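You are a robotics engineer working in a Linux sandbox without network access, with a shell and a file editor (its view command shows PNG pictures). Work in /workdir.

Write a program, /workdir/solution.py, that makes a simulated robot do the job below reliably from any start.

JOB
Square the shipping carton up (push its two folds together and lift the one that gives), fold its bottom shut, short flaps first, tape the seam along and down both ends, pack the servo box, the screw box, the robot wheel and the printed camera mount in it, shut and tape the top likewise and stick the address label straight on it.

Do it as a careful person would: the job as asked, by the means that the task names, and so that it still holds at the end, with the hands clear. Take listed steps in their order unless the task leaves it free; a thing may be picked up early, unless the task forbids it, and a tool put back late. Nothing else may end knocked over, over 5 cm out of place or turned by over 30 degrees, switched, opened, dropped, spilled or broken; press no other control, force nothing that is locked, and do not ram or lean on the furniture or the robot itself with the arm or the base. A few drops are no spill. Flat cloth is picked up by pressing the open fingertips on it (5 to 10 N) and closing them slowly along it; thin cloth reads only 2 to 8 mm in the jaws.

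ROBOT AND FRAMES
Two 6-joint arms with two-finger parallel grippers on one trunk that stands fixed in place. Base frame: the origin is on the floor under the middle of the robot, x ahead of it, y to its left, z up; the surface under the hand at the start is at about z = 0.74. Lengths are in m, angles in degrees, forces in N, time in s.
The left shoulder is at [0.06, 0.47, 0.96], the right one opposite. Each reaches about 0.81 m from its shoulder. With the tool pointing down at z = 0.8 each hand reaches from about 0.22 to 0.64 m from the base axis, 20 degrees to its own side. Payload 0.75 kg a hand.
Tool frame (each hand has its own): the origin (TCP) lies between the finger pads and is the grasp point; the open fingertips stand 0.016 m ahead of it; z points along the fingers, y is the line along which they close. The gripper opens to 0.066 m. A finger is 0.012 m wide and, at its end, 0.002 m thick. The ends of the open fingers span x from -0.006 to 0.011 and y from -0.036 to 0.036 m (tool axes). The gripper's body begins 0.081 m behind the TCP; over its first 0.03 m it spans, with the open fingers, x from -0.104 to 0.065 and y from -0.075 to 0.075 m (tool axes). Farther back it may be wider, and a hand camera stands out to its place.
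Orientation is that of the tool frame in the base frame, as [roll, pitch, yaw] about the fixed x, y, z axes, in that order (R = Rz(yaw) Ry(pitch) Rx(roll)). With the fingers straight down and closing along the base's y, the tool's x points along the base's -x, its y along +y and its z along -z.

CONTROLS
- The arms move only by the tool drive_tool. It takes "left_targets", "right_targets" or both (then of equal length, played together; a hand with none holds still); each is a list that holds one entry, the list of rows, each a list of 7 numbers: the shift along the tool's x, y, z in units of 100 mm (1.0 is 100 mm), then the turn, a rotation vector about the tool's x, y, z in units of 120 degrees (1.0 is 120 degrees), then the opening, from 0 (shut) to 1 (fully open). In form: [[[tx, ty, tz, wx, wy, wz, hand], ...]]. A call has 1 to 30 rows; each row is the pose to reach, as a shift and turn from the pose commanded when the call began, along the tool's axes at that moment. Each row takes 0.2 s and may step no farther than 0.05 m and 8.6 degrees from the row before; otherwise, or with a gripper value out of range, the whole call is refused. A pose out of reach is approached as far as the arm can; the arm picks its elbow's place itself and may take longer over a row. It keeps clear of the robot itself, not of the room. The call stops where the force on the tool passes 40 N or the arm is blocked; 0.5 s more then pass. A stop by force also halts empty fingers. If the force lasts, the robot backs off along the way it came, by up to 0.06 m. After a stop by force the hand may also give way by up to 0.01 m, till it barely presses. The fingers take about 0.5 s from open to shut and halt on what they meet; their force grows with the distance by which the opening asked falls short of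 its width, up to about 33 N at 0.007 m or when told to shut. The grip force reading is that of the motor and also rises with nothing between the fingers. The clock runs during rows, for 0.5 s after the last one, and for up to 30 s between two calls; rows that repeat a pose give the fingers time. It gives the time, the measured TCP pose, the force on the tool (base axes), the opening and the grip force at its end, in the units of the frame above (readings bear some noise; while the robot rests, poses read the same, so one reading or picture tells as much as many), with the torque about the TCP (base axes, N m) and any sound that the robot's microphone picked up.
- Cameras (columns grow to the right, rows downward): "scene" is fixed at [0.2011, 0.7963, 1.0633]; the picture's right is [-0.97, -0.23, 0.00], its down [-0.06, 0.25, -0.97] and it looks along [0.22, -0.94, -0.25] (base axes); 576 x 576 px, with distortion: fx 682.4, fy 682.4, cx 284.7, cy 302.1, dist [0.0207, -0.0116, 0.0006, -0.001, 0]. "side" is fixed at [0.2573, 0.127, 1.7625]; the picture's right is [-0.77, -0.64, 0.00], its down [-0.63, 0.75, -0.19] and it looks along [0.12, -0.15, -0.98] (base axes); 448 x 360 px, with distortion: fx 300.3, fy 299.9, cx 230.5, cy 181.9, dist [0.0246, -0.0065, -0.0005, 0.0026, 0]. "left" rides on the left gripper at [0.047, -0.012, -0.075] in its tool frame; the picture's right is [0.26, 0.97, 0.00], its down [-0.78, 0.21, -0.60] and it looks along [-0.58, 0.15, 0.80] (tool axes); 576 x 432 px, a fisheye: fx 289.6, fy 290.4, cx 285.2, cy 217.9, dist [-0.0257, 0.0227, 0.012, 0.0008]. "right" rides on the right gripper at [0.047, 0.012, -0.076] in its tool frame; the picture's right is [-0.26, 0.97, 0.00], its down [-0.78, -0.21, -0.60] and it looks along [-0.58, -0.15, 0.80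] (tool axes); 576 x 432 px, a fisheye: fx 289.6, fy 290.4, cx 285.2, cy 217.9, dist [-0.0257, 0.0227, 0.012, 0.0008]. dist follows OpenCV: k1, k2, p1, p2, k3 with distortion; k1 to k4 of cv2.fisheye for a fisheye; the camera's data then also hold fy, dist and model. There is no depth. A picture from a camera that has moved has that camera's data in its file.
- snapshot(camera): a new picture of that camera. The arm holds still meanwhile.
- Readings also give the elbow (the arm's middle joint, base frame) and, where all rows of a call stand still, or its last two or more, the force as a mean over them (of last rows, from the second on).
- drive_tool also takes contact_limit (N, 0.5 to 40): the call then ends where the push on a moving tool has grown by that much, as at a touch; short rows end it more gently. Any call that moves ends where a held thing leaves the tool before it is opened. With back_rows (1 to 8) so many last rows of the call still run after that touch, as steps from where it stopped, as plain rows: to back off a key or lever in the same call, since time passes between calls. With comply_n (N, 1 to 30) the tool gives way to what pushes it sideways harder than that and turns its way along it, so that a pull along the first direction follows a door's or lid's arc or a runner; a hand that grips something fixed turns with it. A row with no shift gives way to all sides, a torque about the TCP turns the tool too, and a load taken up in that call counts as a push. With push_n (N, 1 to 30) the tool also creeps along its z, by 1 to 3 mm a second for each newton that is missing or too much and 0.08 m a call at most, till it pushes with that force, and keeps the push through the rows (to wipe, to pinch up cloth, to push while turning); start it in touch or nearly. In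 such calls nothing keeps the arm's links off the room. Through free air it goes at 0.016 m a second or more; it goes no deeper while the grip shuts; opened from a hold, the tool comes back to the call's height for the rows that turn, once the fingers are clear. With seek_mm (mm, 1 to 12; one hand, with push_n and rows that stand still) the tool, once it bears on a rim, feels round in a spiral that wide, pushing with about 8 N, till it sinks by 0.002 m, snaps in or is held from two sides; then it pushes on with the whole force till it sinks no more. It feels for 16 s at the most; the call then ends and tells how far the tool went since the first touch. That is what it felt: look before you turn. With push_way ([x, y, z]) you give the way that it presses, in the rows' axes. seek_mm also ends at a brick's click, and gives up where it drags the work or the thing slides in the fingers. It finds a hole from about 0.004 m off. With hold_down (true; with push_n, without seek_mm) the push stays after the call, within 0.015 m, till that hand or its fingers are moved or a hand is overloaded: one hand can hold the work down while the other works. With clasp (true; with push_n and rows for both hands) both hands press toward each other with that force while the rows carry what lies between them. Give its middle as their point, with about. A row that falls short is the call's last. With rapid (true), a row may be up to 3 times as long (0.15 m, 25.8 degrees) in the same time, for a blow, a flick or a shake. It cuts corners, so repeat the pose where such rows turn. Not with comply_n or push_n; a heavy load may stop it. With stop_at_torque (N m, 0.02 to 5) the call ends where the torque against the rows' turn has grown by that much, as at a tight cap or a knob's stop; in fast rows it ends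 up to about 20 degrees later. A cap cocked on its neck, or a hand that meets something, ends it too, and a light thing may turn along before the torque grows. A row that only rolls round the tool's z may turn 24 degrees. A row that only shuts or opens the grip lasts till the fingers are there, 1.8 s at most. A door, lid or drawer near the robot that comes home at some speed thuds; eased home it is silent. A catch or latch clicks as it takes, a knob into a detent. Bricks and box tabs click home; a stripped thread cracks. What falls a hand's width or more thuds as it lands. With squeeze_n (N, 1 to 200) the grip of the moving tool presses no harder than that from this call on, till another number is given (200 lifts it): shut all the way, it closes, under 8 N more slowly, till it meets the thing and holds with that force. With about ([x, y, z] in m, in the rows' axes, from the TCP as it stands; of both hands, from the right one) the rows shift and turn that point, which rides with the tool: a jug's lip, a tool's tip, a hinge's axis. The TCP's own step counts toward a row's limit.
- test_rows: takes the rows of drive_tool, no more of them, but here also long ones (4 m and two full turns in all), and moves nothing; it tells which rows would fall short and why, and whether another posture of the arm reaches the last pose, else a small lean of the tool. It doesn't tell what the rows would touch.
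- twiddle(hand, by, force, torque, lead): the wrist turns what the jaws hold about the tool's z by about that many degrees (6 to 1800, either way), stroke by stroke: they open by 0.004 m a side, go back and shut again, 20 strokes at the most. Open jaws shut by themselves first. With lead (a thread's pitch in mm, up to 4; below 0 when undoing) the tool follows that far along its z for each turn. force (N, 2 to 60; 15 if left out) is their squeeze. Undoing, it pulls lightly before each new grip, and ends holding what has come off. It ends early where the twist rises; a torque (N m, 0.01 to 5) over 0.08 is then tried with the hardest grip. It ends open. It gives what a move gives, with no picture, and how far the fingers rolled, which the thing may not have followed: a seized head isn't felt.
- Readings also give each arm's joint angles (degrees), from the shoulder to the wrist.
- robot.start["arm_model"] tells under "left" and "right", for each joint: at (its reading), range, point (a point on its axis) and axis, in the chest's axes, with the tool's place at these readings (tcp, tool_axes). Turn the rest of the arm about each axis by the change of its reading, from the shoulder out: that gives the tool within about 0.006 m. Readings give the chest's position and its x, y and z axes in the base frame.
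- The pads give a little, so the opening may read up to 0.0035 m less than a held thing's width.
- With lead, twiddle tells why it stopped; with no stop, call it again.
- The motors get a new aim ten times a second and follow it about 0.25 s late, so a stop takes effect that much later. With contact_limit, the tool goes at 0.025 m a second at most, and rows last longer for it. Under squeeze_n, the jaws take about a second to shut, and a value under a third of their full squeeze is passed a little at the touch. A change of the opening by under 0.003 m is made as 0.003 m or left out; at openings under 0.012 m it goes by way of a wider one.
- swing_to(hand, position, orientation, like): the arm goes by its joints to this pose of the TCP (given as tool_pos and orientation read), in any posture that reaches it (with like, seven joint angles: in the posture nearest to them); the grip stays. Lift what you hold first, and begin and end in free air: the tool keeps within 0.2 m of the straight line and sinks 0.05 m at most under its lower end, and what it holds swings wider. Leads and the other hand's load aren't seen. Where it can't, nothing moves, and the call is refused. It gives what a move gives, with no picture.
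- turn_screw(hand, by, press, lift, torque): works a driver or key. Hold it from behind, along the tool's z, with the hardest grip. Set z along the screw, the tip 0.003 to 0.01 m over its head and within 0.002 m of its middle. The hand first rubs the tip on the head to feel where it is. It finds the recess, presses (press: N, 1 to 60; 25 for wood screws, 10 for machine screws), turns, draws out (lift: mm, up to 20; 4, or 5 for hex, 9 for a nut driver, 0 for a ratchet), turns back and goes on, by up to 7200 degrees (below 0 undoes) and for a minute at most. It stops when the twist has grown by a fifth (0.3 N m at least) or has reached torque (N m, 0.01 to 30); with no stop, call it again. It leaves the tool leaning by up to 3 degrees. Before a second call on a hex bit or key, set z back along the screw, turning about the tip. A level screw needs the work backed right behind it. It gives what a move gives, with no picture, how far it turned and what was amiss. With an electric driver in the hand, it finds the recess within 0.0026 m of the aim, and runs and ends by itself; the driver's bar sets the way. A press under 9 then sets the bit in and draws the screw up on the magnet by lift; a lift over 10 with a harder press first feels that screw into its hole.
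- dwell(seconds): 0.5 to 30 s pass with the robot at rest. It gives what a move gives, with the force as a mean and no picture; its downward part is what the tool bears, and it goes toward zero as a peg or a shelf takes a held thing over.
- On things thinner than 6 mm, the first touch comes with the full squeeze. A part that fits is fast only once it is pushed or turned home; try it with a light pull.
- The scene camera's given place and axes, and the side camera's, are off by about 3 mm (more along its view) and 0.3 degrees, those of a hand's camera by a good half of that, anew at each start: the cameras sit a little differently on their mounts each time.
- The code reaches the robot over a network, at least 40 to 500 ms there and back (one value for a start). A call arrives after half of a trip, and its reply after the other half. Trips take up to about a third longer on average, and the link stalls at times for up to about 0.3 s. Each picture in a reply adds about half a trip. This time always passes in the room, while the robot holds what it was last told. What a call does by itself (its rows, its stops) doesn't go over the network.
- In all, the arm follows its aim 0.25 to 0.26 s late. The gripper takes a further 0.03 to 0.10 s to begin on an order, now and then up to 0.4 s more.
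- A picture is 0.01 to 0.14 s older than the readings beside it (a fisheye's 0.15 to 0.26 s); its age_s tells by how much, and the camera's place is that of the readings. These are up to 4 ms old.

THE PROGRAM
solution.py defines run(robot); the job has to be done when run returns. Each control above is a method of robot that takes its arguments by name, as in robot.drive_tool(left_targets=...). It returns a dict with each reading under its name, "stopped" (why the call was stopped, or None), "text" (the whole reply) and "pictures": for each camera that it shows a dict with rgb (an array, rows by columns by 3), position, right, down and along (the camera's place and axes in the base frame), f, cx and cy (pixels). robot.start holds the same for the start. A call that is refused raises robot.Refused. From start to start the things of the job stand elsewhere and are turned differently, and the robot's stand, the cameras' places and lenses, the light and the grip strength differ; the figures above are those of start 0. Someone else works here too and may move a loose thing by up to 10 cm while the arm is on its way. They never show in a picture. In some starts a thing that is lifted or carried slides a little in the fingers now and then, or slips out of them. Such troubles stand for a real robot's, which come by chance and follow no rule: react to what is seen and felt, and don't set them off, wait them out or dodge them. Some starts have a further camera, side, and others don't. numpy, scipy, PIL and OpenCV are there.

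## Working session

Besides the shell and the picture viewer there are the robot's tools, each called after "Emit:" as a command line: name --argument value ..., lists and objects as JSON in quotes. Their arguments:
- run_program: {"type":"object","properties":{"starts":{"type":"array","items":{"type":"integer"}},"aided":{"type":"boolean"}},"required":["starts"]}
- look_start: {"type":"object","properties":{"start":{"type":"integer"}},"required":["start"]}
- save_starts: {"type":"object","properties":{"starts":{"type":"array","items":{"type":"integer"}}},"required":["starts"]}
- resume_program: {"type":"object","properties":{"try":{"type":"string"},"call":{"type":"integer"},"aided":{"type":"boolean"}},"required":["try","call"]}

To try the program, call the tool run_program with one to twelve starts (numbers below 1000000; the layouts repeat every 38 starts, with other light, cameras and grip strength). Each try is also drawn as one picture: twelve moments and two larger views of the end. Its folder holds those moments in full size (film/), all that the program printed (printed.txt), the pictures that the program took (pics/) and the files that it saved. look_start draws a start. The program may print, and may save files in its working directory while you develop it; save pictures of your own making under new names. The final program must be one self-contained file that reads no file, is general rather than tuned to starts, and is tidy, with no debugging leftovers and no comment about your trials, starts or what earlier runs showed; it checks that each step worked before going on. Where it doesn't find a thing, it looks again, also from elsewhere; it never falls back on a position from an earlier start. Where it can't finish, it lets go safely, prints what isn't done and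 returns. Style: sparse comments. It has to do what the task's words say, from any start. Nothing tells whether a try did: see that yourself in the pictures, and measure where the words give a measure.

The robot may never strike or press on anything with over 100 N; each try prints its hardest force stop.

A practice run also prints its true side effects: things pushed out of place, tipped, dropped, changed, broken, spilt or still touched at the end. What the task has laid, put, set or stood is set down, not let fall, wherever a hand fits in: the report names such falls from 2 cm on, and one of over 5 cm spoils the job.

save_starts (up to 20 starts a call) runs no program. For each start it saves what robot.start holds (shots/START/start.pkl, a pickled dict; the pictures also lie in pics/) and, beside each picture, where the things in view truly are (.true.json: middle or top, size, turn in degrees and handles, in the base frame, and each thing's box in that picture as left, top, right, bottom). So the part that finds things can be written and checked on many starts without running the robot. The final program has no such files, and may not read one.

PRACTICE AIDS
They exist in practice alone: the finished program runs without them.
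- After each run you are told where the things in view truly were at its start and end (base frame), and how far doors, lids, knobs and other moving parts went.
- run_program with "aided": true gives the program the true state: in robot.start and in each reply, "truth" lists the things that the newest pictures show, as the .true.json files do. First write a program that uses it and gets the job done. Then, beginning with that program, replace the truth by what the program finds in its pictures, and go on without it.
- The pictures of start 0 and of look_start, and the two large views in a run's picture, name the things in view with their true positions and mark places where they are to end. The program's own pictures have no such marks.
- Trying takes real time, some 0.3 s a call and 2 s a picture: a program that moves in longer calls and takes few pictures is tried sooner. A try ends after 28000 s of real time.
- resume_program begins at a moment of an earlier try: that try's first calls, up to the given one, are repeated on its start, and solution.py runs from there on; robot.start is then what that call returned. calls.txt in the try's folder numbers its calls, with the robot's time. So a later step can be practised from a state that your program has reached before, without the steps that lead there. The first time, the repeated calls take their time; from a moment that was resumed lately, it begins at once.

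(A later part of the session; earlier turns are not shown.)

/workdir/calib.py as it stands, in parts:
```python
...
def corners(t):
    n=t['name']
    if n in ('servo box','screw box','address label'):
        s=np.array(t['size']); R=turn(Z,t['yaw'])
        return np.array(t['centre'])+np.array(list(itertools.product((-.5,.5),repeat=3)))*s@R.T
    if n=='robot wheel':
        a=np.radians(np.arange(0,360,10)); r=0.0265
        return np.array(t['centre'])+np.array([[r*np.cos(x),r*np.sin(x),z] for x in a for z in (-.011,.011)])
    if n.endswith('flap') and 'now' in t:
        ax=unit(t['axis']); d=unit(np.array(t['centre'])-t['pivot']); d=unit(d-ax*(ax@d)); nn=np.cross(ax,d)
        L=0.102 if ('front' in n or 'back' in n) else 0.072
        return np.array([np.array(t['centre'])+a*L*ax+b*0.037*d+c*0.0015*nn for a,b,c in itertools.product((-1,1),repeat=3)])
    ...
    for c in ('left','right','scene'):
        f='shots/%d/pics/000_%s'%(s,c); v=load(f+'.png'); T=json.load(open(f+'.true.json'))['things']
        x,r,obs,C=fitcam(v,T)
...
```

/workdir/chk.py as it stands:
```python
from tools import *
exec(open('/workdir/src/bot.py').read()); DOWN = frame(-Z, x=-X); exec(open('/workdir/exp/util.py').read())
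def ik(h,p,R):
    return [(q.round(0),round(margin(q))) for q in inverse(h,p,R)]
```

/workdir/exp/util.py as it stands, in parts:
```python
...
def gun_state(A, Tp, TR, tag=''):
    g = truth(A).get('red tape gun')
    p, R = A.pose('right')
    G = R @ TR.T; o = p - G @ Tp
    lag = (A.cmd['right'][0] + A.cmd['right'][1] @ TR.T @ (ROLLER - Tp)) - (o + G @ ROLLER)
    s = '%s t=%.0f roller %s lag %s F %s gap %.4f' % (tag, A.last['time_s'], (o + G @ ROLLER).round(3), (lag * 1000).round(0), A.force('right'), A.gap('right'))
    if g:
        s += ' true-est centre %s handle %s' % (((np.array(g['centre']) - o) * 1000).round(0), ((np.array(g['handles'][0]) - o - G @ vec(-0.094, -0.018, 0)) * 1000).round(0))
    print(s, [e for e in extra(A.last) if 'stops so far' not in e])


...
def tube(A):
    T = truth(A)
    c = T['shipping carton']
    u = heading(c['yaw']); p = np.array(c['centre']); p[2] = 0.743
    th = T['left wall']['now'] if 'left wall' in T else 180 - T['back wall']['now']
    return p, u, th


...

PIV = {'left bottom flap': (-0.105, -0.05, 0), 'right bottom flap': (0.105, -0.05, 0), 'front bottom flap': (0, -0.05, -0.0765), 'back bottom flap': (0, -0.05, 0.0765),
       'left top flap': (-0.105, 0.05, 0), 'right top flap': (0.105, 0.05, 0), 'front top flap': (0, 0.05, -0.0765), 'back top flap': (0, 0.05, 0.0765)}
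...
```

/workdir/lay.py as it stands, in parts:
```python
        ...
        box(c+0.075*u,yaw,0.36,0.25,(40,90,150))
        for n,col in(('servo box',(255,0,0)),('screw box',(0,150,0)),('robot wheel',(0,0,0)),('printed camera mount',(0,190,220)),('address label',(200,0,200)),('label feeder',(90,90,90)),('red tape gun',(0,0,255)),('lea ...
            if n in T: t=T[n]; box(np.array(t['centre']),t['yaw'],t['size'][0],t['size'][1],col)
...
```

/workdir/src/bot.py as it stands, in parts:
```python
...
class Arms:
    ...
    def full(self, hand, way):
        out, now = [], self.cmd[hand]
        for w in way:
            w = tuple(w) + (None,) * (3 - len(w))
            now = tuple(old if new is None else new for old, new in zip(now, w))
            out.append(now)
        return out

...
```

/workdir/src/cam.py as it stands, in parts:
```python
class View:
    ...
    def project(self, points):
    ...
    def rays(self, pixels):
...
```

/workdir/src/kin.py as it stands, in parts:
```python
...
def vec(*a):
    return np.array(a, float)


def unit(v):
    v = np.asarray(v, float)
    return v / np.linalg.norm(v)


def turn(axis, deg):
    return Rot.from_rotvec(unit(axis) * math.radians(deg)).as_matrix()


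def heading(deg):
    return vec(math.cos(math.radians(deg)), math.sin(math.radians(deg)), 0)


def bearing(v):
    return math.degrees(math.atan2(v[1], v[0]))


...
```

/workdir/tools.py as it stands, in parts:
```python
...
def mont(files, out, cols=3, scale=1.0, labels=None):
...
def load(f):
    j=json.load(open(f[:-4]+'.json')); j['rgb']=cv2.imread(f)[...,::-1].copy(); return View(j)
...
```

View /workdir/v/a.png

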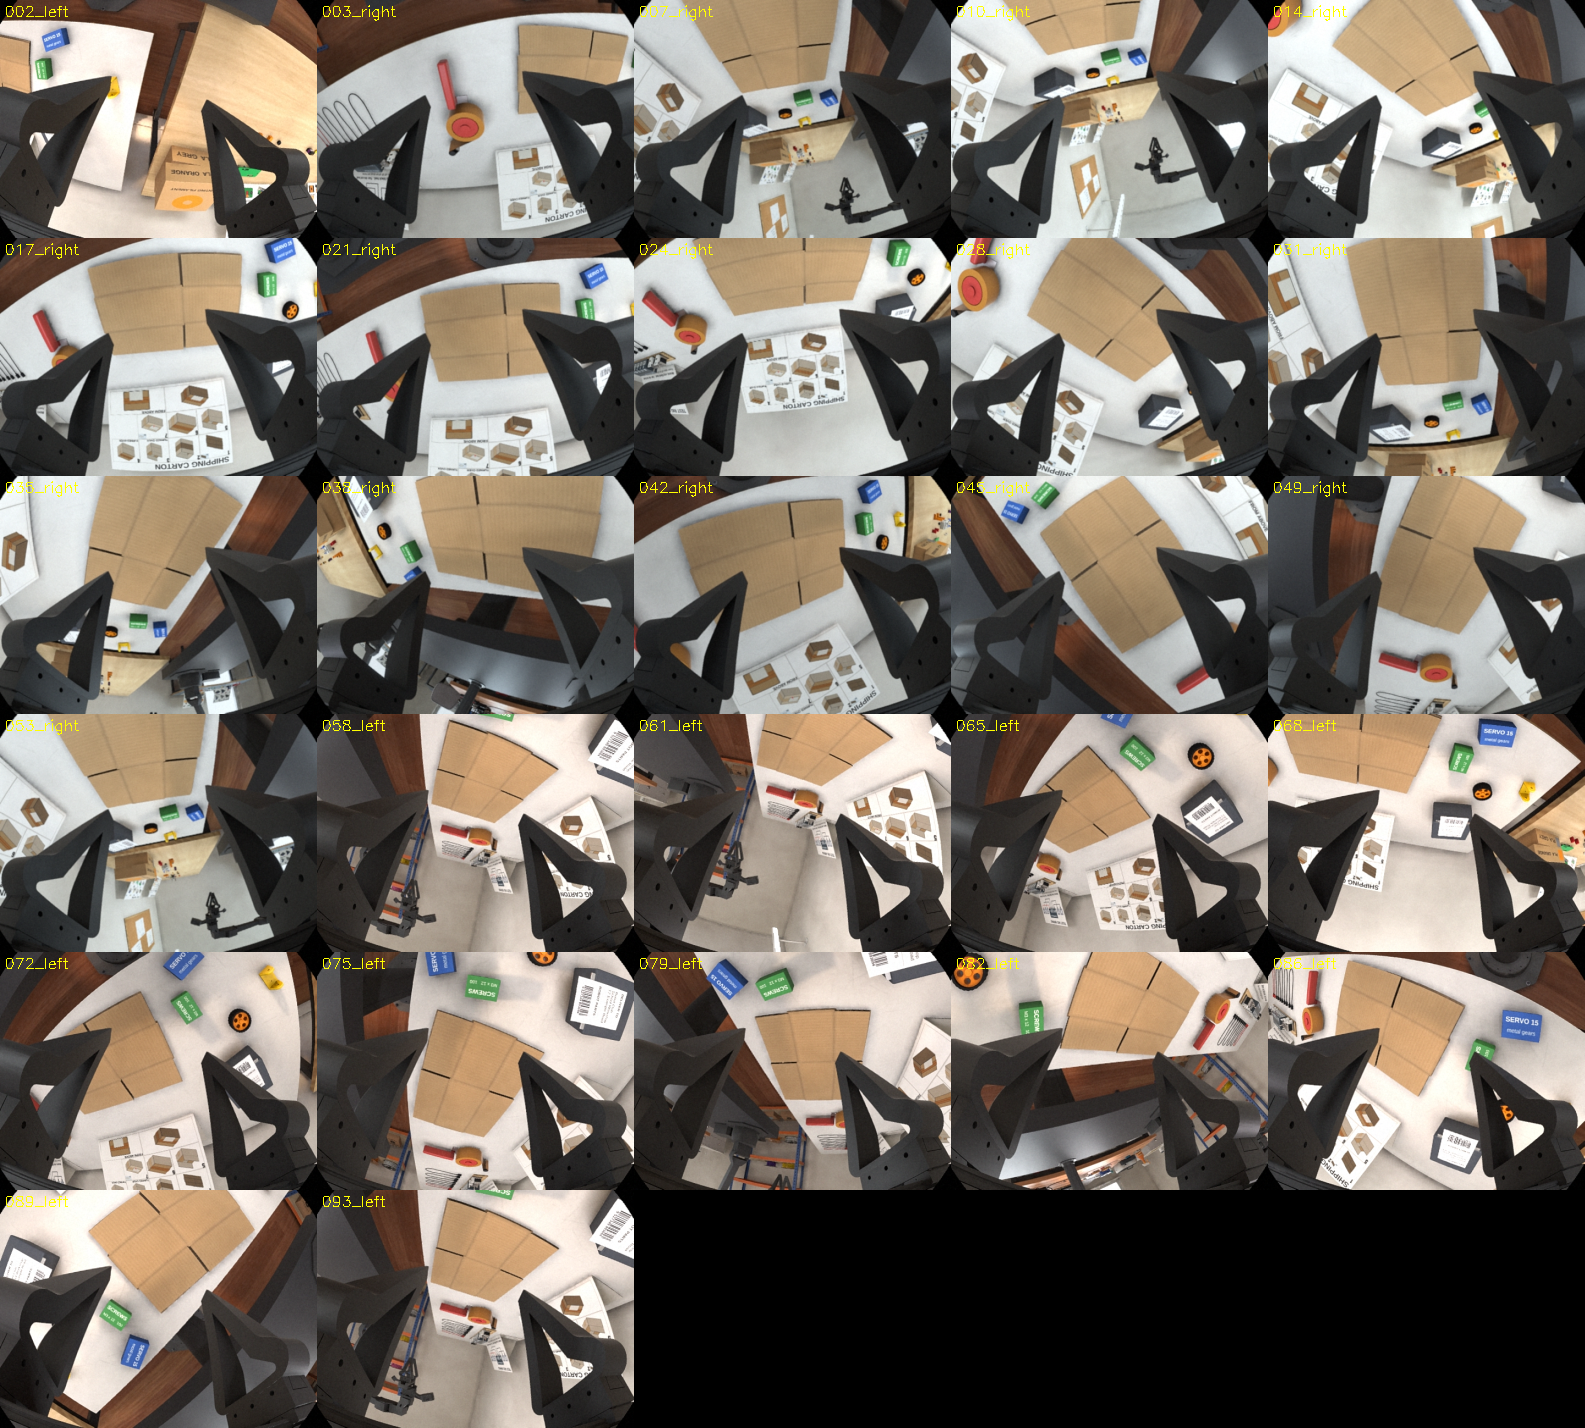

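```bash
cd /workdir; cat > col.py <<'EOF'
from calib import *
import collections
S=collections.defaultdict(list)
for d in sorted(glob.glob('shots/*')):
    for c in ('left','right'):
        f=d+'/pics/000_'+c; v=load(f+'.png'); T={t['name']:t for t in json.load(open(f+'.true.json'))['things']}
        im=v.rgb.astype(np.float32)+4
        L=np.log(im); a=L[...,0]-L[...,1]; b=L[...,2]-L[...,1]; g=L[...,1]
        lum=L.min(2)
        m=(lum>np.percentile(lum,65))&(np.hypot(a,b)<0.25)&(im.max(2)<250)
        wa,wb,wg=np.median(a[m]),np.median(b[m]),np.median(g[m])
        S['white'].append([wa,wb,wg])
        for n,t in T.items():
            if 'box' not in t: continue
            x0,y0,x1,y1=t['box']
            if min(x0,y0)<5 or x1>570 or y1>425 or x1-x0<25 or y1-y0<25: continue
            if n in('shipping carton left wall','servo box','screw box','robot wheel','printed camera mount','red tape gun','label feeder','address label'):
                q=np.stack([a-wa,b-wb,g-wg],-1)[y0:y1,x0:x1].reshape(-1,3)
                S[n]+=list(q[np.random.choice(len(q),150)])
        S['all']+=list(np.stack([a-wa,b-wb,g-wg],-1).reshape(-1,3)[np.random.choice(576*432,600)])
print(np.percentile(np.array(S['white']),[0,5,50,95,100],axis=0))
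out=[]
for n in S:
    if n=='white': continue
    q=np.array(S[n]); im=np.full((400,400,3),255,np.uint8)
    for k in np.arange(-2,2.1,0.5):
        cv2.line(im,(int(200+k*100),0),(int(200+k*100),400),(200,200,200) if k else (0,0,0)); cv2.line(im,(0,int(150-k*100)),(400,int(150-k*100)),(200,200,200) if k else (0,0,0))
    for a,b,g in q:
        cv2.circle(im,(int(200+a*100),int(150-b*100)),0,cv2.applyColorMap(np.uint8([[np.clip((g+2.5)*90,0,255)]]),cv2.COLORMAP_JET)[0,0].tolist())
    cv2.putText(im,n,(5,390),0,0.6,(0,0,0)); out.append(im)
mont(out,'v/a.png',3)
EOF
python3 col.py
```

```text
[[-0.1292 -0.1685  4.7536]
 [-0.0215 -0.1348  5.0183]
 [ 0.0284 -0.0774  5.2204]
 [ 0.0884 -0.0301  5.4013]
 [ 0.1846  0.0379  5.4638]]
```

View /workdir/v/a.png

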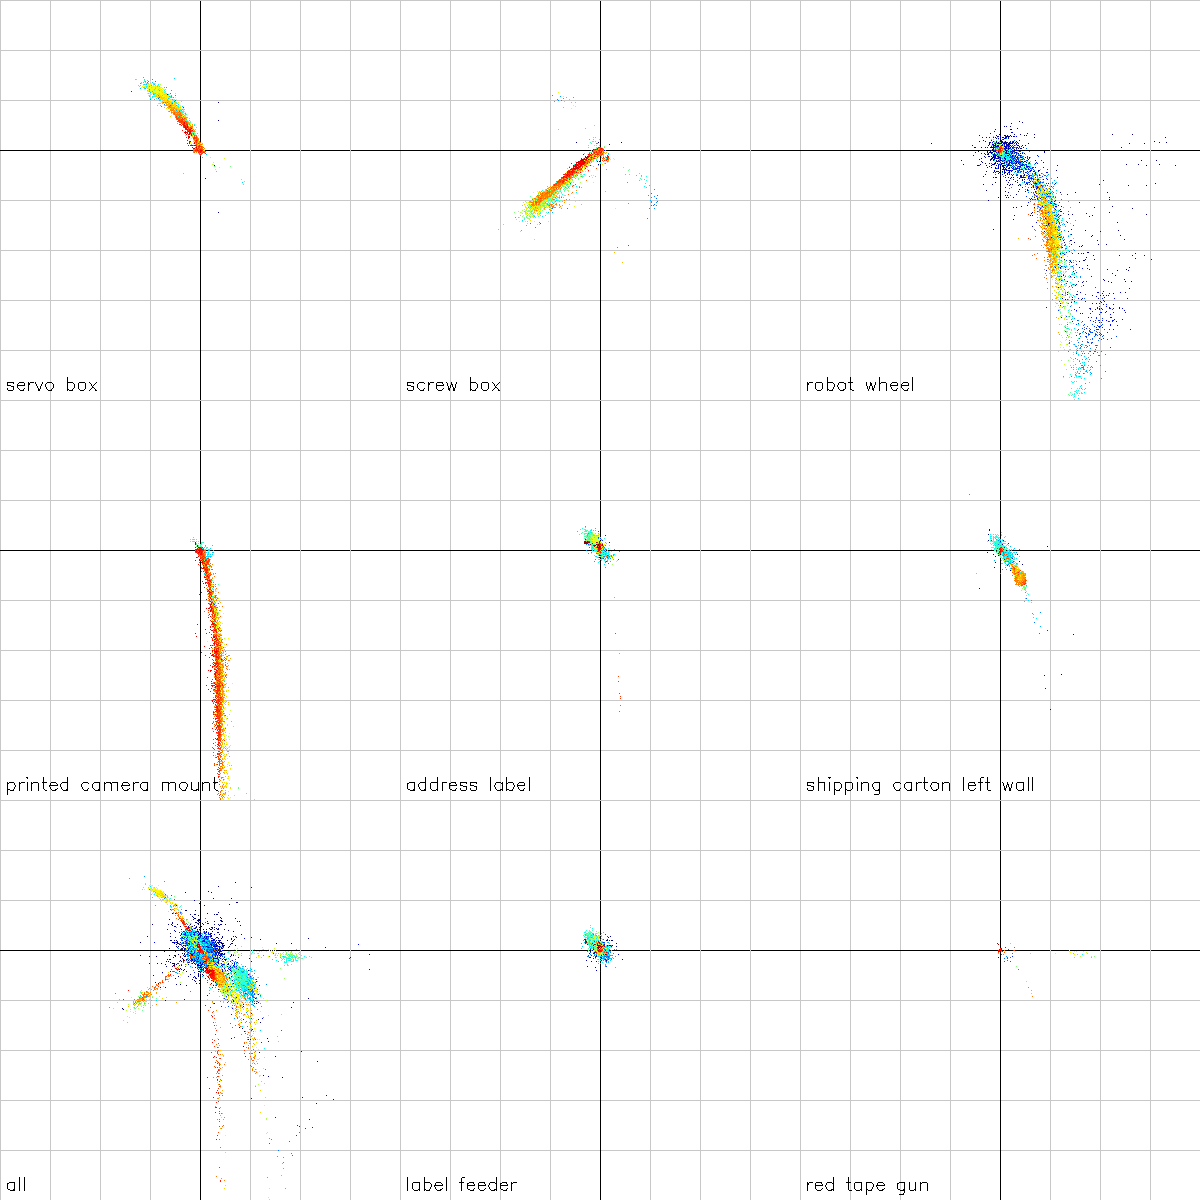

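```bash
cd /workdir; cat > dims.py <<'EOF'
from chk import *
import collections
D=collections.defaultdict(list)
for f in sorted(glob.glob('runs/0[234]*_start1/cmds.jsonl')):
    for l in open(f):
        j=json.loads(l); T={t['name'].replace('shipping carton ',''):t for t in j['read'].get('truth',[])}
        if not all(k in T for k in ('shipping carton','left wall','front bottom flap','back bottom flap','right bottom flap')): continue
        if abs(T['left wall']['now']-90)>1.5 or T['shipping carton']['tilt']<85: continue
        u=unit(T['front bottom flap']['axis']); u=heading(bearing(u))
        if u[1]>0: u=-u
        B=np.column_stack([u,np.cross(Z,u),Z]); c=np.array(T['shipping carton']['centre'])
        for k,t in T.items():
            if 'pivot' in t:
                D[k+' pivot'].append((np.array(t['pivot'])-c)@B)
                if 'wall' in k or abs(t['now'])<2: D[k+' centre0'].append((np.array(t['centre'])-c)@B)
                elif abs(t['now']-90)<2: D[k+' centre90'].append((np.array(t['centre'])-c)@B)
        D['z'].append(c)
for k in sorted(D): print(k,len(D[k]),(np.mean(D[k],0)*1000).round(1))
EOF
python3 dims.py
```

```text
Traceback (most recent call last):
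  File "/workdir/dims.py", line 6, in <module>
    j=json.loads(l); T={t['name'].replace('shipping carton ',''):t for t in j['read'].get('truth',[])}
                                                                            ~^^^^^^^^
KeyError: 'read'
```

```bash
cd /workdir; sed -i "s/j\['read'\].get/j.get('read',{}).get/" dims.py; python3 dims.py
```

```text
back bottom flap centre0 19 [ -1.1 154.   89. ]
back bottom flap centre90 167 [ -0.2 115.6  50.9]
back bottom flap pivot 216 [ -0.3 153.7  51.1]
back top flap centre0 94 [ -0.3 152.9 -87.9]
back top flap pivot 95 [ -0.3 153.7 -49.9]
back wall centre0 214 [ -0.2 153.7   0.1]
back wall pivot 214 [104.8 151.5   0.2]
front bottom flap centre0 19 [-0.1 -0.7 89. ]
front bottom flap centre90 167 [-0.1 38.1 51.1]
front bottom flap pivot 216 [-0.  -0.  50.9]
front top flap centre0 54 [  0.2   1.  -88.2]
front top flap pivot 55 [  0.1   0.1 -50.1]
left bottom flap centre90 205 [-68.6  76.9  46.2]
left bottom flap pivot 216 [-106.8   76.9   46.9]
left top flap centre0 182 [-106.7   76.9  -84.2]
left top flap pivot 182 [-106.7   76.9  -46.1]
left wall centre0 216 [-106.8   76.9   -0.1]
left wall pivot 216 [-105.1  152.    -0. ]
right bottom flap centre90 210 [68.7 76.8 47. ]
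right bottom flap pivot 216 [106.8  76.6  47.1]
right top flap centre0 10 [106.9  77.5 -83.4]
right top flap pivot 10 [106.8  77.1 -45.4]
right wall centre0 125 [106.8  77.    0.1]
right wall pivot 125 [105.    1.6   0. ]
z 216 [ 306.7 -159.7  866. ]
```

```bash
cd /workdir; cat > src/see.py <<'EOF'


def ramp(x, low, high):
    return np.clip((x - low) / (high - low), 0, 1)


class Shot(View):
    """A picture sorted into colours, measured against the pale table top."""

    def __init__(self, pic, white=None):
        super().__init__(pic)
        self.log = np.log(cv2.GaussianBlur(self.rgb.astype(np.float32), (0, 0), 0.7) + 4)
        a, b = self.log[..., 0] - self.log[..., 1], self.log[..., 2] - self.log[..., 1]
        least = self.log.min(2)
        pale = (least >= np.percentile(least, 70)) & (np.hypot(a - 0.03, b + 0.07) < 0.22) & (self.rgb.max(2) < 250)
        if white is None:
            white = (np.median(a[pale]), np.median(b[pale])) if pale.sum() > 500 else (0.03, -0.07)
        self.white = white
        self.a, self.b = a - white[0], b - white[1]
        self.light = self.log.max(2) - np.percentile(self.log.max(2), 85)
        self.maps = {}

    def colour(self, name):
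        if name not in self.maps:
            self.maps[name] = COLOURS[name](self.a, self.b, self.light).astype(np.float32)
        return self.maps[name]

    def at(self, image, px):
        px = px.astype(np.float32)
        flat = px.reshape(len(px), -1, 2)
        out = cv2.remap(image, flat[..., 0], flat[..., 1], cv2.INTER_LINEAR, borderMode=cv2.BORDER_REPLICATE)
        return out.reshape(px.shape[:-1] + image.shape[2:])

    def inside(self, px, border=4):
        h, w = self.rgb.shape[:2]
        ok = (px[..., 0] > border) & (px[..., 0] < w - border) & (px[..., 1] > border) & (px[..., 1] < h - border)
        return ok & (np.linalg.norm(px - self.c, axis=-1) < 315) if self.fisheye else ok


COLOURS = {
    'card': lambda a, b, v: (ramp(0.58 * a - 0.81 * b, 0.12, 0.24) * ramp(0.81 * a + 0.58 * b + 0.12 * b, 0.12, 0.06)
                             * ramp(a + 0.25 * b, -0.02, 0.04) * ramp(v, -2.3, -1.9)),
    'blue': lambda a, b, v: ramp(b - a, 0.25, 0.55) * ramp(b, 0.1, 0.25) * ramp(v, -2.2, -1.7),
    'green': lambda a, b, v: ramp(np.minimum(-a, -b), 0.12, 0.3) * ramp(v, -2.4, -1.9),
    'yellow': lambda a, b, v: ramp(-b, 0.45, 0.8) * ramp(a + 0.05 * b, 0.26, 0.18) * ramp(a, -0.1, 0.0) * ramp(v, -1.6, -1.2),
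    'orange': lambda a, b, v: ramp(-b, 0.4, 0.6) * ramp(a, 0.26, 0.36) * ramp(v, -1.8, -1.3),
    'red': lambda a, b, v: ramp(a, 0.5, 0.7) * ramp(b + 0.2 * a, -0.14, -0.04) * ramp(v, -2.0, -1.5),
    'dark': lambda a, b, v: ramp(v, -0.65, -0.95) * ramp(np.hypot(a, b) + 0.08 * v, 0.16, 0.08),
    'pale': lambda a, b, v: ramp(v, -0.6, -0.35) * ramp(np.hypot(a, b), 0.22, 0.12),
}


def panel(corner, first, second):
    return np.array([corner, first, second])


def block(centre, axes, size):
    """The six faces of a cuboid."""
    e = (axes * np.asarray(size)).T
    low = centre - e.sum(0) / 2
    return np.array([[low + k * e[i], e[i - 1], e[i - 2]] for i in range(3) for k in (0, 1)])


def hits(eye, rays, faces):
    """Distance along each ray to each face, infinite where it misses."""
    n = np.cross(faces[:, 1], faces[:, 2])
    nn = (n * n).sum(1)[:, None]
    first, second = np.cross(faces[:, 2], n) / nn, np.cross(n, faces[:, 1]) / nn
    rel = eye - faces[:, 0]
    t = -(rel * n).sum(1) / (rays @ n.T + 1e-15)
    s, r = (rel * first).sum(1) + t * (rays @ first.T), (rel * second).sum(1) + t * (rays @ second.T)
    return np.where((t > 0) & (s >= 0) & (s <= 1) & (r >= 0) & (r <= 1), t, np.inf)


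class Edges:
    """Points on those edges of a set of faces that a camera can see."""

    def __init__(self, shot, faces, spacing, creases=True, only=None):
        index, place, way = [], [], []
        for i in range(len(faces)) if only is None else only:
            for k in (0, 1):
                n = max(1, round(np.linalg.norm(faces[i, 1 + k]) / spacing))
                for side in (0, 1):
                    for t in (np.arange(n) + 0.5) / n:
                        index.append(i)
                        place.append((1, t, side) if k == 0 else (1, side, t))
                        way.append(1 + k)
        self.index, self.place = np.array(index), np.array(place)
        points = self.points(faces)
        px = shot.project(points)
        along = shot.project(points + faces[self.index, way] * 1e-3) - px
        normal = np.column_stack([along[:, 1], -along[:, 0]]) / (np.linalg.norm(along, axis=1)[:, None] + 1e-12)
        depth = np.linalg.norm(points - shot.eye, axis=1)
        seen = hits(shot.eye, (points - shot.eye) / depth[:, None], faces).min(1) > depth - 0.004
        seen &= shot.inside(px) & ((points - shot.eye) @ shot.axes[:, 2] > 0.2 * depth)
        fore, aft = (hits(shot.eye, shot.rays(px + k * normal), faces) for k in (3.5, -3.5))
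        free = [np.isinf(t.min(1)) for t in (fore, aft)]
        outline = free[0] != free[1]
        near = [hits(shot.eye, shot.rays(px + k * normal), faces).min(1) for k in (0.7, -0.7)]
        outline &= np.isinf(np.where(free[0], *near))
        n = np.cross(faces[:, 1], faces[:, 2])
        n /= np.linalg.norm(n, axis=1)[:, None]
        bent = np.abs((n[fore.argmin(1)] * n[aft.argmin(1)]).sum(1)) < 0.85
        keep = seen & (outline | (creases & bent & ~free[0] & ~free[1]))
        normal[free[1]] *= -1
        self.index, self.place, self.px, self.normal, self.outline = (
            v[keep] for v in (self.index, self.place, px, normal, outline))

    def points(self, faces):
        return np.einsum('ij,ijk->ik', self.place, faces[self.index])

    def search(self, shot, colour, reach):
        """For each point the likeliest edge across it: where it lies and how sure that is."""
        k = np.arange(-reach - 4, reach + 4.1)
        line = self.px[:, None] + k[None, :, None] * self.normal[:, None]
        log, own, dark = shot.at(shot.log, line), shot.at(shot.colour(colour), line), shot.at(shot.colour('dark'), line)
        step = np.linalg.norm(log[:, 2:] - log[:, :-2], axis=2)
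        before, step, after = step[:, 2:-4], step[:, 3:-3], step[:, 4:-2]
        inner, outer = np.maximum(own[:, :-8], own[:, 1:-7]), np.minimum(own[:, 8:], own[:, 7:-1])
        hidden = np.maximum(dark[:, 8:], dark[:, :-8]) * (colour != 'dark')
        fits = np.where(self.outline[:, None], inner * (1 - 0.8 * outer), 0.5 * inner * outer) * (1 - hidden)
        score = fits * np.tanh(step / 0.25) * (step >= before) * (step > after) * shot.inside(line[:, 4:-4])
        best = (score * np.exp(-0.7 * (k[4:-4] / reach) ** 2)).argmax(1)
        pick = (np.arange(len(best)), best)
        shift = k[4:-4][best] + 0.5 * (before[pick] - after[pick]) / np.minimum(before[pick] - 2 * step[pick] + after[pick], -1e-6)
        self.found, self.sure = self.px + shift[:, None] * self.normal, score[pick]
        self.shift, self.open = shift, hidden[:, reach] < 0.5
        return self

    def misses(self, view, faces):
        return ((view.project(self.points(faces)) - self.found) * self.normal).sum(1)


def solve(residual, x, sigma, scale, weight, x0, rounds=3):
    """Robust least squares with a prior on x."""
    for _ in range(rounds):
        r = residual(x)
        J = np.column_stack([(residual(x + d) - r) for d in np.diag(sigma) * 1e-3]) * 1e3
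        w = weight / (1 + (r / scale) ** 2)
        H = J.T @ (J * w[:, None]) + np.eye(len(x))
        x = x - sigma * np.linalg.solve(H, J.T @ (w * r) + (x - x0) / sigma)
    return x, sigma * np.sqrt(np.diag(np.linalg.inv(H)))
EOF
cat > src/shapes.py <<'EOF'


TABLE = 0.74
LONG, WIDE, TALL, FLAP, CARD = 0.21, 0.15, 0.101, 0.0755, 0.0035


def carton(origin, axes, square=90.0, near=(0, 0, 0, 0), far=(0, 0, 0, 0)):
    """Walls, then the flaps at +z (near) and at -z (far), each in the order -y, +x, +y, -x; z runs through the tube."""
    slope = heading(square)
    corner = -(LONG * X + WIDE * slope) / 2
    walls, flaps = [], {1: [], -1: []}
    for i, (way, length) in enumerate(((X, LONG), (slope, WIDE), (-X, LONG), (-slope, WIDE))):
        out = np.cross(way, Z)
        high = TALL / 2 - 0.004 * (i % 2)
        lap = CARD * math.sin(math.radians(square))
        walls.append([corner + CARD * out - lap * way - high * Z, (length + 2 * lap) * way, 2 * high * Z])
        for end, angles in ((1, near), (-1, far)):
            c, s = math.cos(math.radians(angles[i])), math.sin(math.radians(angles[i]))
            flaps[end].append([corner + CARD * 0.75 * (out * c + end * Z * s) + 0.002 * way + end * high * Z,
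                               (length - 0.004) * way, FLAP * (end * Z * c - out * s)])
        corner = corner + length * way
    faces = np.array(walls + flaps[1] + flaps[-1]) @ axes.T
    faces[:, 0] += origin
    return faces


def lying(a, yaw, square):
    """Origin and axes of the tube on its front wall, whose middle is at a."""
    u = heading(yaw)
    centre = vec(a[0], a[1], TABLE + CARD) + WIDE / 2 * (u * math.cos(math.radians(square)) + Z * math.sin(math.radians(square)))
    return centre, np.column_stack([u, Z, np.cross(u, Z)])
EOF
cat > calib2.py <<'EOF'
from tools import *
import copy
exec(open('/workdir/src/see.py').read()); exec(open('/workdir/src/shapes.py').read())
def loadpic(f):
    j=json.load(open(f[:-4]+'.json')); j['rgb']=cv2.imread(f)[...,::-1].copy(); return j
def draw(shot,Es,scale=2):
    im=cv2.resize(shot.rgb[...,::-1],None,fx=scale,fy=scale,interpolation=cv2.INTER_CUBIC)
    for E in Es:
        for p,f,s,o in zip(E.px,E.found,E.sure,E.outline):
            P=lambda q:(int((q[0]+.5)*scale),int((q[1]+.5)*scale))
            cv2.circle(im,P(p),2,(0,255,0) if o else (255,255,0),-1)
            if s>0.15: cv2.line(im,P(p),P(f),(0,0,255),1)
    return im
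def moved(s,x):
    w=copy.copy(s); w.eye=s.eye+x[:3]; w.axes=Rot.from_rotvec(x[3:]).as_matrix()@s.axes; return w
def fitcam(s,objs,x=None):
    x=np.zeros(6) if x is None else x; sig=np.r_[[0.01]*3,[0.06]*3]
    for reach in (30,22,14,8,5,3):
        w=moved(s,x)
        Es=[Edges(w,F,0.008,False) for F,c in objs]
        use=[(E.search(w,c,reach),F) for E,(F,c) in zip(Es,objs) if len(E.px)]
        x,sd=solve(lambda x:np.concatenate([E.misses(moved(s,x),F) for E,F in use]),x,sig,max(0.7,reach/4),np.concatenate([E.sure for E,F in use]),np.zeros(6))
    return x,sd,[E for E,F in use]
if __name__=='__main__':
  res=[]
  for d in sorted(glob.glob('runs/043_*')):
    J=[json.loads(l) for l in open(d+'/cmds.jsonl')]
    T={}
    for j in J:
        for t in j['read']['truth']: T[t['name']]=t
    c=T['shipping carton']; yaw=c['yaw']
    P=np.array([T['shipping carton '+k]['centre'] for k in ('back top flap','back bottom flap','back wall')]).mean(0)-np.array([T['shipping carton '+k]['centre'] for k in ('front top flap','front bottom flap')]).mean(0)
    objs=[(carton(*lying(c['centre'],yaw,1.8),1.8),'card')]+[(block(np.array(T[n]['centre']),turn(Z,T[n]['yaw']),T[n]['size']),k) for n,k in (('servo box','blue'),('screw box','green'))]
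    fs=[f for f in sorted(glob.glob(d+'/pics/*.png')) if not '/000_' in f and 'scene' not in f]
    looks=[j for a,j in zip(J,J[1:]) if j['cmd']==a['cmd'] and j['t']>a['t']]
    ims=[]
    print(d,len(fs),len(looks),yaw,bearing(P))
    for f,j in zip(fs,looks):
        s=Shot(loadpic(f)); h=f.split('_')[-1][:-4]
        x,sd,Es=fitcam(s,objs)
        good=sum(((np.abs(E.shift)<1.2)&(E.sure>0.3)).sum() for E in Es); n=sum(E.open.sum() for E in Es)
        print(f[-13:],(x[:3]*1000).round(1),np.degrees(x[3:]).round(2),'sd',(sd[:3]*1000).round(1),np.degrees(sd[3:]).round(2),good,n)
        res.append(dict(run=d,h=h,x=x,sd=sd,good=good,n=n,q=j['read'][h+'_joint angles'],p=j['read'][h+'_tool_pos'],o=j['read'][h+'_orientation'],eye=s.eye,axes=s.axes))
        ims.append(draw(s,Es,1))
    mont(ims,'v/cal_%s.png'%d.split('_')[-1],5,0.7)
  pickle.dump(res,open('v/cal.pkl','wb'))
EOF
time python3 calib2.py | head -60
```

```text
runs/043_start1 27 25 -77.0 -77.15338464249945
/002_left.png [ 3.3  0.2 13.8] [-1.39  0.76  0.47] sd [4.1 2.1 2.4] [0.3  0.46 0.33] 155 159
003_right.png [ 6.2  1.3 -0.5] [-3.84 -1.13  4.17] sd [8.6 4.7 8.6] [0.87 1.31 0.27] 42 48
007_right.png [ 1.7 -1.2 -4.4] [-2.74 -1.57  3.94] sd [1.7 0.7 0.9] [0.11 0.28 0.09] 227 244
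010_right.png [-2.3  3.1 -4.8] [-3.03 -1.81  3.61] sd [2.2 1.6 1.3] [0.16 0.27 0.15] 205 221
014_right.png [ 0.4  0.2 -2.5] [-3.23 -2.02  3.45] sd [2.  1.1 1.9] [0.19 0.36 0.1 ] 164 176
017_right.png [ 3.1 -0.8 -2.9] [-2.41 -1.86  3.18] sd [2.  1.5 0.8] [0.18 0.29 0.08] 190 199
021_right.png [ 2.  -1.  -4.1] [-1.92 -1.7   2.69] sd [2.  1.4 0.7] [0.16 0.27 0.06] 242 243
024_right.png [3.4 5.3 2.6] [-3.21 -2.04  3.39] sd [1.9 2.6 1.5] [0.27 0.31 0.18] 123 126
028_right.png [ 6.  -1.2 -1. ] [-2.55 -1.4   3.63] sd [2.1 1.7 1.2] [0.24 0.31 0.1 ] 123 133
031_right.png [5.2 2.5 0.8] [-2.82 -1.27  3.69] sd [1.8 0.8 0.7] [0.12 0.28 0.07] 228 252
035_right.png [-0.3  1.8 -0.1] [-2.69 -1.78  3.28] sd [1.6 0.6 0.8] [0.08 0.26 0.07] 241 257
038_right.png [-2.3  6.  -2.8] [-2.98 -1.93  3.48] sd [1.5 0.8 1.1] [0.12 0.25 0.1 ] 206 225
042_right.png [ 6.5 -3.2 -4.6] [-2.64 -0.98  4.38] sd [1.3 1.  1.1] [0.15 0.24 0.06] 209 225
045_right.png [-0.6  4.3 -3.9] [-3.09 -1.93  3.64] sd [2.3 1.2 0.5] [0.15 0.35 0.07] 210 217
049_right.png [-3.4  3.7 -8. ] [-3.01 -2.54  3.23] sd [3.2 5.3 1. ] [0.7  0.48 0.27] 83 84
053_right.png [ 3.7 -0.9 -4.3] [-2.71 -1.27  4.01] sd [1.7 0.6 0.8] [0.11 0.28 0.09] 230 244
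/058_left.png [ 0.9  2.1 -1.4] [-2.54  0.71  1.33] sd [2.1 2.6 1.3] [0.22 0.32 0.1 ] 118 119
/061_left.png [ 1.3  3.8 -1.7] [-2.65  0.49  1.62] sd [2.4 3.3 2.5] [0.37 0.32 0.17] 92 93
/065_left.png [ 9.   5.7 -0.2] [-2.43  2.32  0.7 ] sd [2.4 1.1 0.9] [0.2  0.39 0.09] 156 168
/068_left.png [ 2.6 -1.5  6. ] [-0.18  2.27  0.83] sd [1.5 1.1 1. ] [0.12 0.26 0.13] 215 224
/072_left.png [ 1.  -1.   4.5] [-1.01  1.19  0.17] sd [2.8 1.3 0.8] [0.2  0.46 0.08] 202 233
/075_left.png [ 1.   4.3 -2.8] [-2.42  1.31  0.4 ] sd [1.9 0.8 0.9] [0.15 0.3  0.08] 150 151
/079_left.png [-4.   3.   2.5] [-2.26  0.28  0.45] sd [1.4 0.8 1.2] [0.12 0.27 0.11] 157 164
/082_left.png [-1.9  1.   7.4] [-1.53  0.28  0.05] sd [0.9 0.9 1. ] [0.13 0.21 0.08] 191 233
/086_left.png [8.7 1.3 7.5] [-1.29  2.18  1.35] sd [1.4 0.7 0.6] [0.11 0.27 0.06] 216 240
runs/043_start12 27 25 -90.0 -90.00000000000003
/002_left.png [ 5.4 -8.  16.3] [-0.16 -0.32  1.12] sd [5.1 3.  3.9] [0.49 0.55 0.29] 140 151
003_right.png [ 2.3  1.6 -7.6] [-0.94 -0.9   0.45] sd [2.6 2.3 2.7] [0.32 0.42 0.09] 182 208
007_right.png [  2.5   3.1 -11.3] [-0.41 -0.73  0.96] sd [1.7 1.1 0.8] [0.15 0.25 0.12] 208 230
010_right.png [ -3.3   2.2 -10.1] [-0.56 -0.92  0.31] sd [2.7 1.3 1.7] [0.26 0.32 0.24] 174 190
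014_right.png [ 2.   2.2 -7. ] [-0.36 -1.11  0.78] sd [3.1 3.4 1.1] [0.4  0.41 0.27] 119 123
017_right.png [ 7.3 -2.8 -5.1] [ 0.47 -0.26  0.74] sd [1.4 1.3 0.5] [0.16 0.21 0.06] 250 246
021_right.png [ 8.5 -1.3 -6.7] [0.32 0.07 0.47] sd [1.7 1.5 0.5] [0.18 0.23 0.07] 256 255
024_right.png [ 8.  -2.1 -0.5] [0.72 0.   1.85] sd [1.  2.1 0.9] [0.25 0.17 0.13] 115 124
028_right.png [-0.1  7.9 -7.6] [-0.87 -1.21  0.48] sd [2.6 2.6 0.8] [0.32 0.39 0.16] 129 130
031_right.png [  2.8   1.1 -10.4] [ 0.3  -0.76  1.12] sd [1.9 1.1 0.6] [0.16 0.3  0.09] 224 242
035_right.png [ -3.6   0.7 -10.8] [ 0.07 -1.4   0.57] sd [2.  1.5 0.8] [0.14 0.32 0.12] 201 222
038_right.png [-11.1  -1.3  -5.7] [-0.29 -2.24 -0.17] sd [2.8 1.7 1.3] [0.21 0.41 0.23] 174 186
042_right.png [ 2.1 -1.9 -8.3] [-0.08 -0.88  0.63] sd [1.  1.1 0.6] [0.16 0.18 0.05] 245 257
046_right.png [ 2.1 -2.1 -6.7] [ 0.1  -0.72  0.52] sd [2.3 1.3 0.4] [0.16 0.36 0.09] 222 251
049_right.png [ -2.5   4.2 -10.8] [-0.71 -1.51  0.42] sd [1.8 1.2 0.9] [0.18 0.29 0.08] 151 155
053_right.png [  2.2   3.5 -11.1] [-0.44 -0.75  0.94] sd [1.7 1.  0.8] [0.15 0.25 0.12] 208 232
/058_left.png [-5.5 -4.  -2.3] [-2.   -0.94  2.2 ] sd [1.1 0.5 0.9] [0.1  0.19 0.1 ] 198 211
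/061_left.png [-2.5 -2.1 -3.3] [-1.62 -0.59  2.4 ] sd [2.1 0.8 1. ] [0.12 0.32 0.13] 137 144
/065_left.png [-2.2 -4.5  2.4] [-2.43 -0.06  0.99] sd [1.1 0.7 1. ] [0.14 0.22 0.08] 219 222
/068_left.png [-1.8 -7.2  8.9] [-2.2   1.58 -0.09] sd [1.2 0.9 1.1] [0.13 0.24 0.11] 184 180
/072_left.png [-0.2 -5.3  2.6] [-2.21  0.41  0.69] sd [1.5 1.3 1. ] [0.23 0.27 0.09] 206 220
/075_left.png [-3.7 -3.3  0.2] [-2.33 -0.15  0.62] sd [1.3 0.5 0.8] [0.1  0.23 0.06] 255 258
/079_left.png [-8.  -0.1  5.9] [-1.81 -1.41  1.59] sd [1.3 0.5 0.9] [0.1  0.21 0.09] 230 246
/082_left.png [-5.9  1.5  2.5] [-2.08 -1.01  1.64] sd [1.4 0.5 1. ] [0.1  0.23 0.1 ] 176 190
/086_left.png [ 1.6 -3.4  5. ] [-2.   -0.06  1.7 ] sd [0.9 0.5 0.7] [0.1  0.18 0.07] 249 243
runs/043_start21 27 25 -91.0 -90.76474808027115
/002_left.png [-2.5 -4.6 10.3] [ 6.27 -2.17 -3.47] sd [6.8 2.7 4.1] [0.45 0.92 0.24] 100 100
003_right.png [ 8.6 -7.3  2. ] [ 5.54  2.9  -1.37] sd [2.6 2.9 3.1] [0.38 0.42 0.12] 177 190
007_right.png [ 3.9 -6.4  0.9] [ 5.31  2.39 -2.28] sd [1.8 0.8 1.1] [0.14 0.26 0.11] 199 205
010_right.png [ 8.6 -6.5  7.9] [ 5.02  2.53 -2.3 ] sd [2.4 1.2 1.7] [0.21 0.37 0.13] 141 143
014_right.png [ 1.5 -8.3  1.8] [ 4.56  3.73 -2.41] sd [2.  2.1 1.1] [0.24 0.3  0.14] 166 168
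017_right.png [ 9.7 -9.1  8.5] [ 2.87  5.07 -1.48] sd [1.3 0.8 0.6] [0.09 0.19 0.05] 289 297
021_right.png [  9.9 -10.6  10.1] [ 3.11  4.61 -0.83] sd [1.7 1.  0.7] [0.11 0.23 0.05] 256 259Exception ignored on flushing sys.stdout:
BrokenPipeError: [Errno 32] Broken pipe

real	0m12.066s
user	0m11.737s
sys	0m0.228s
```

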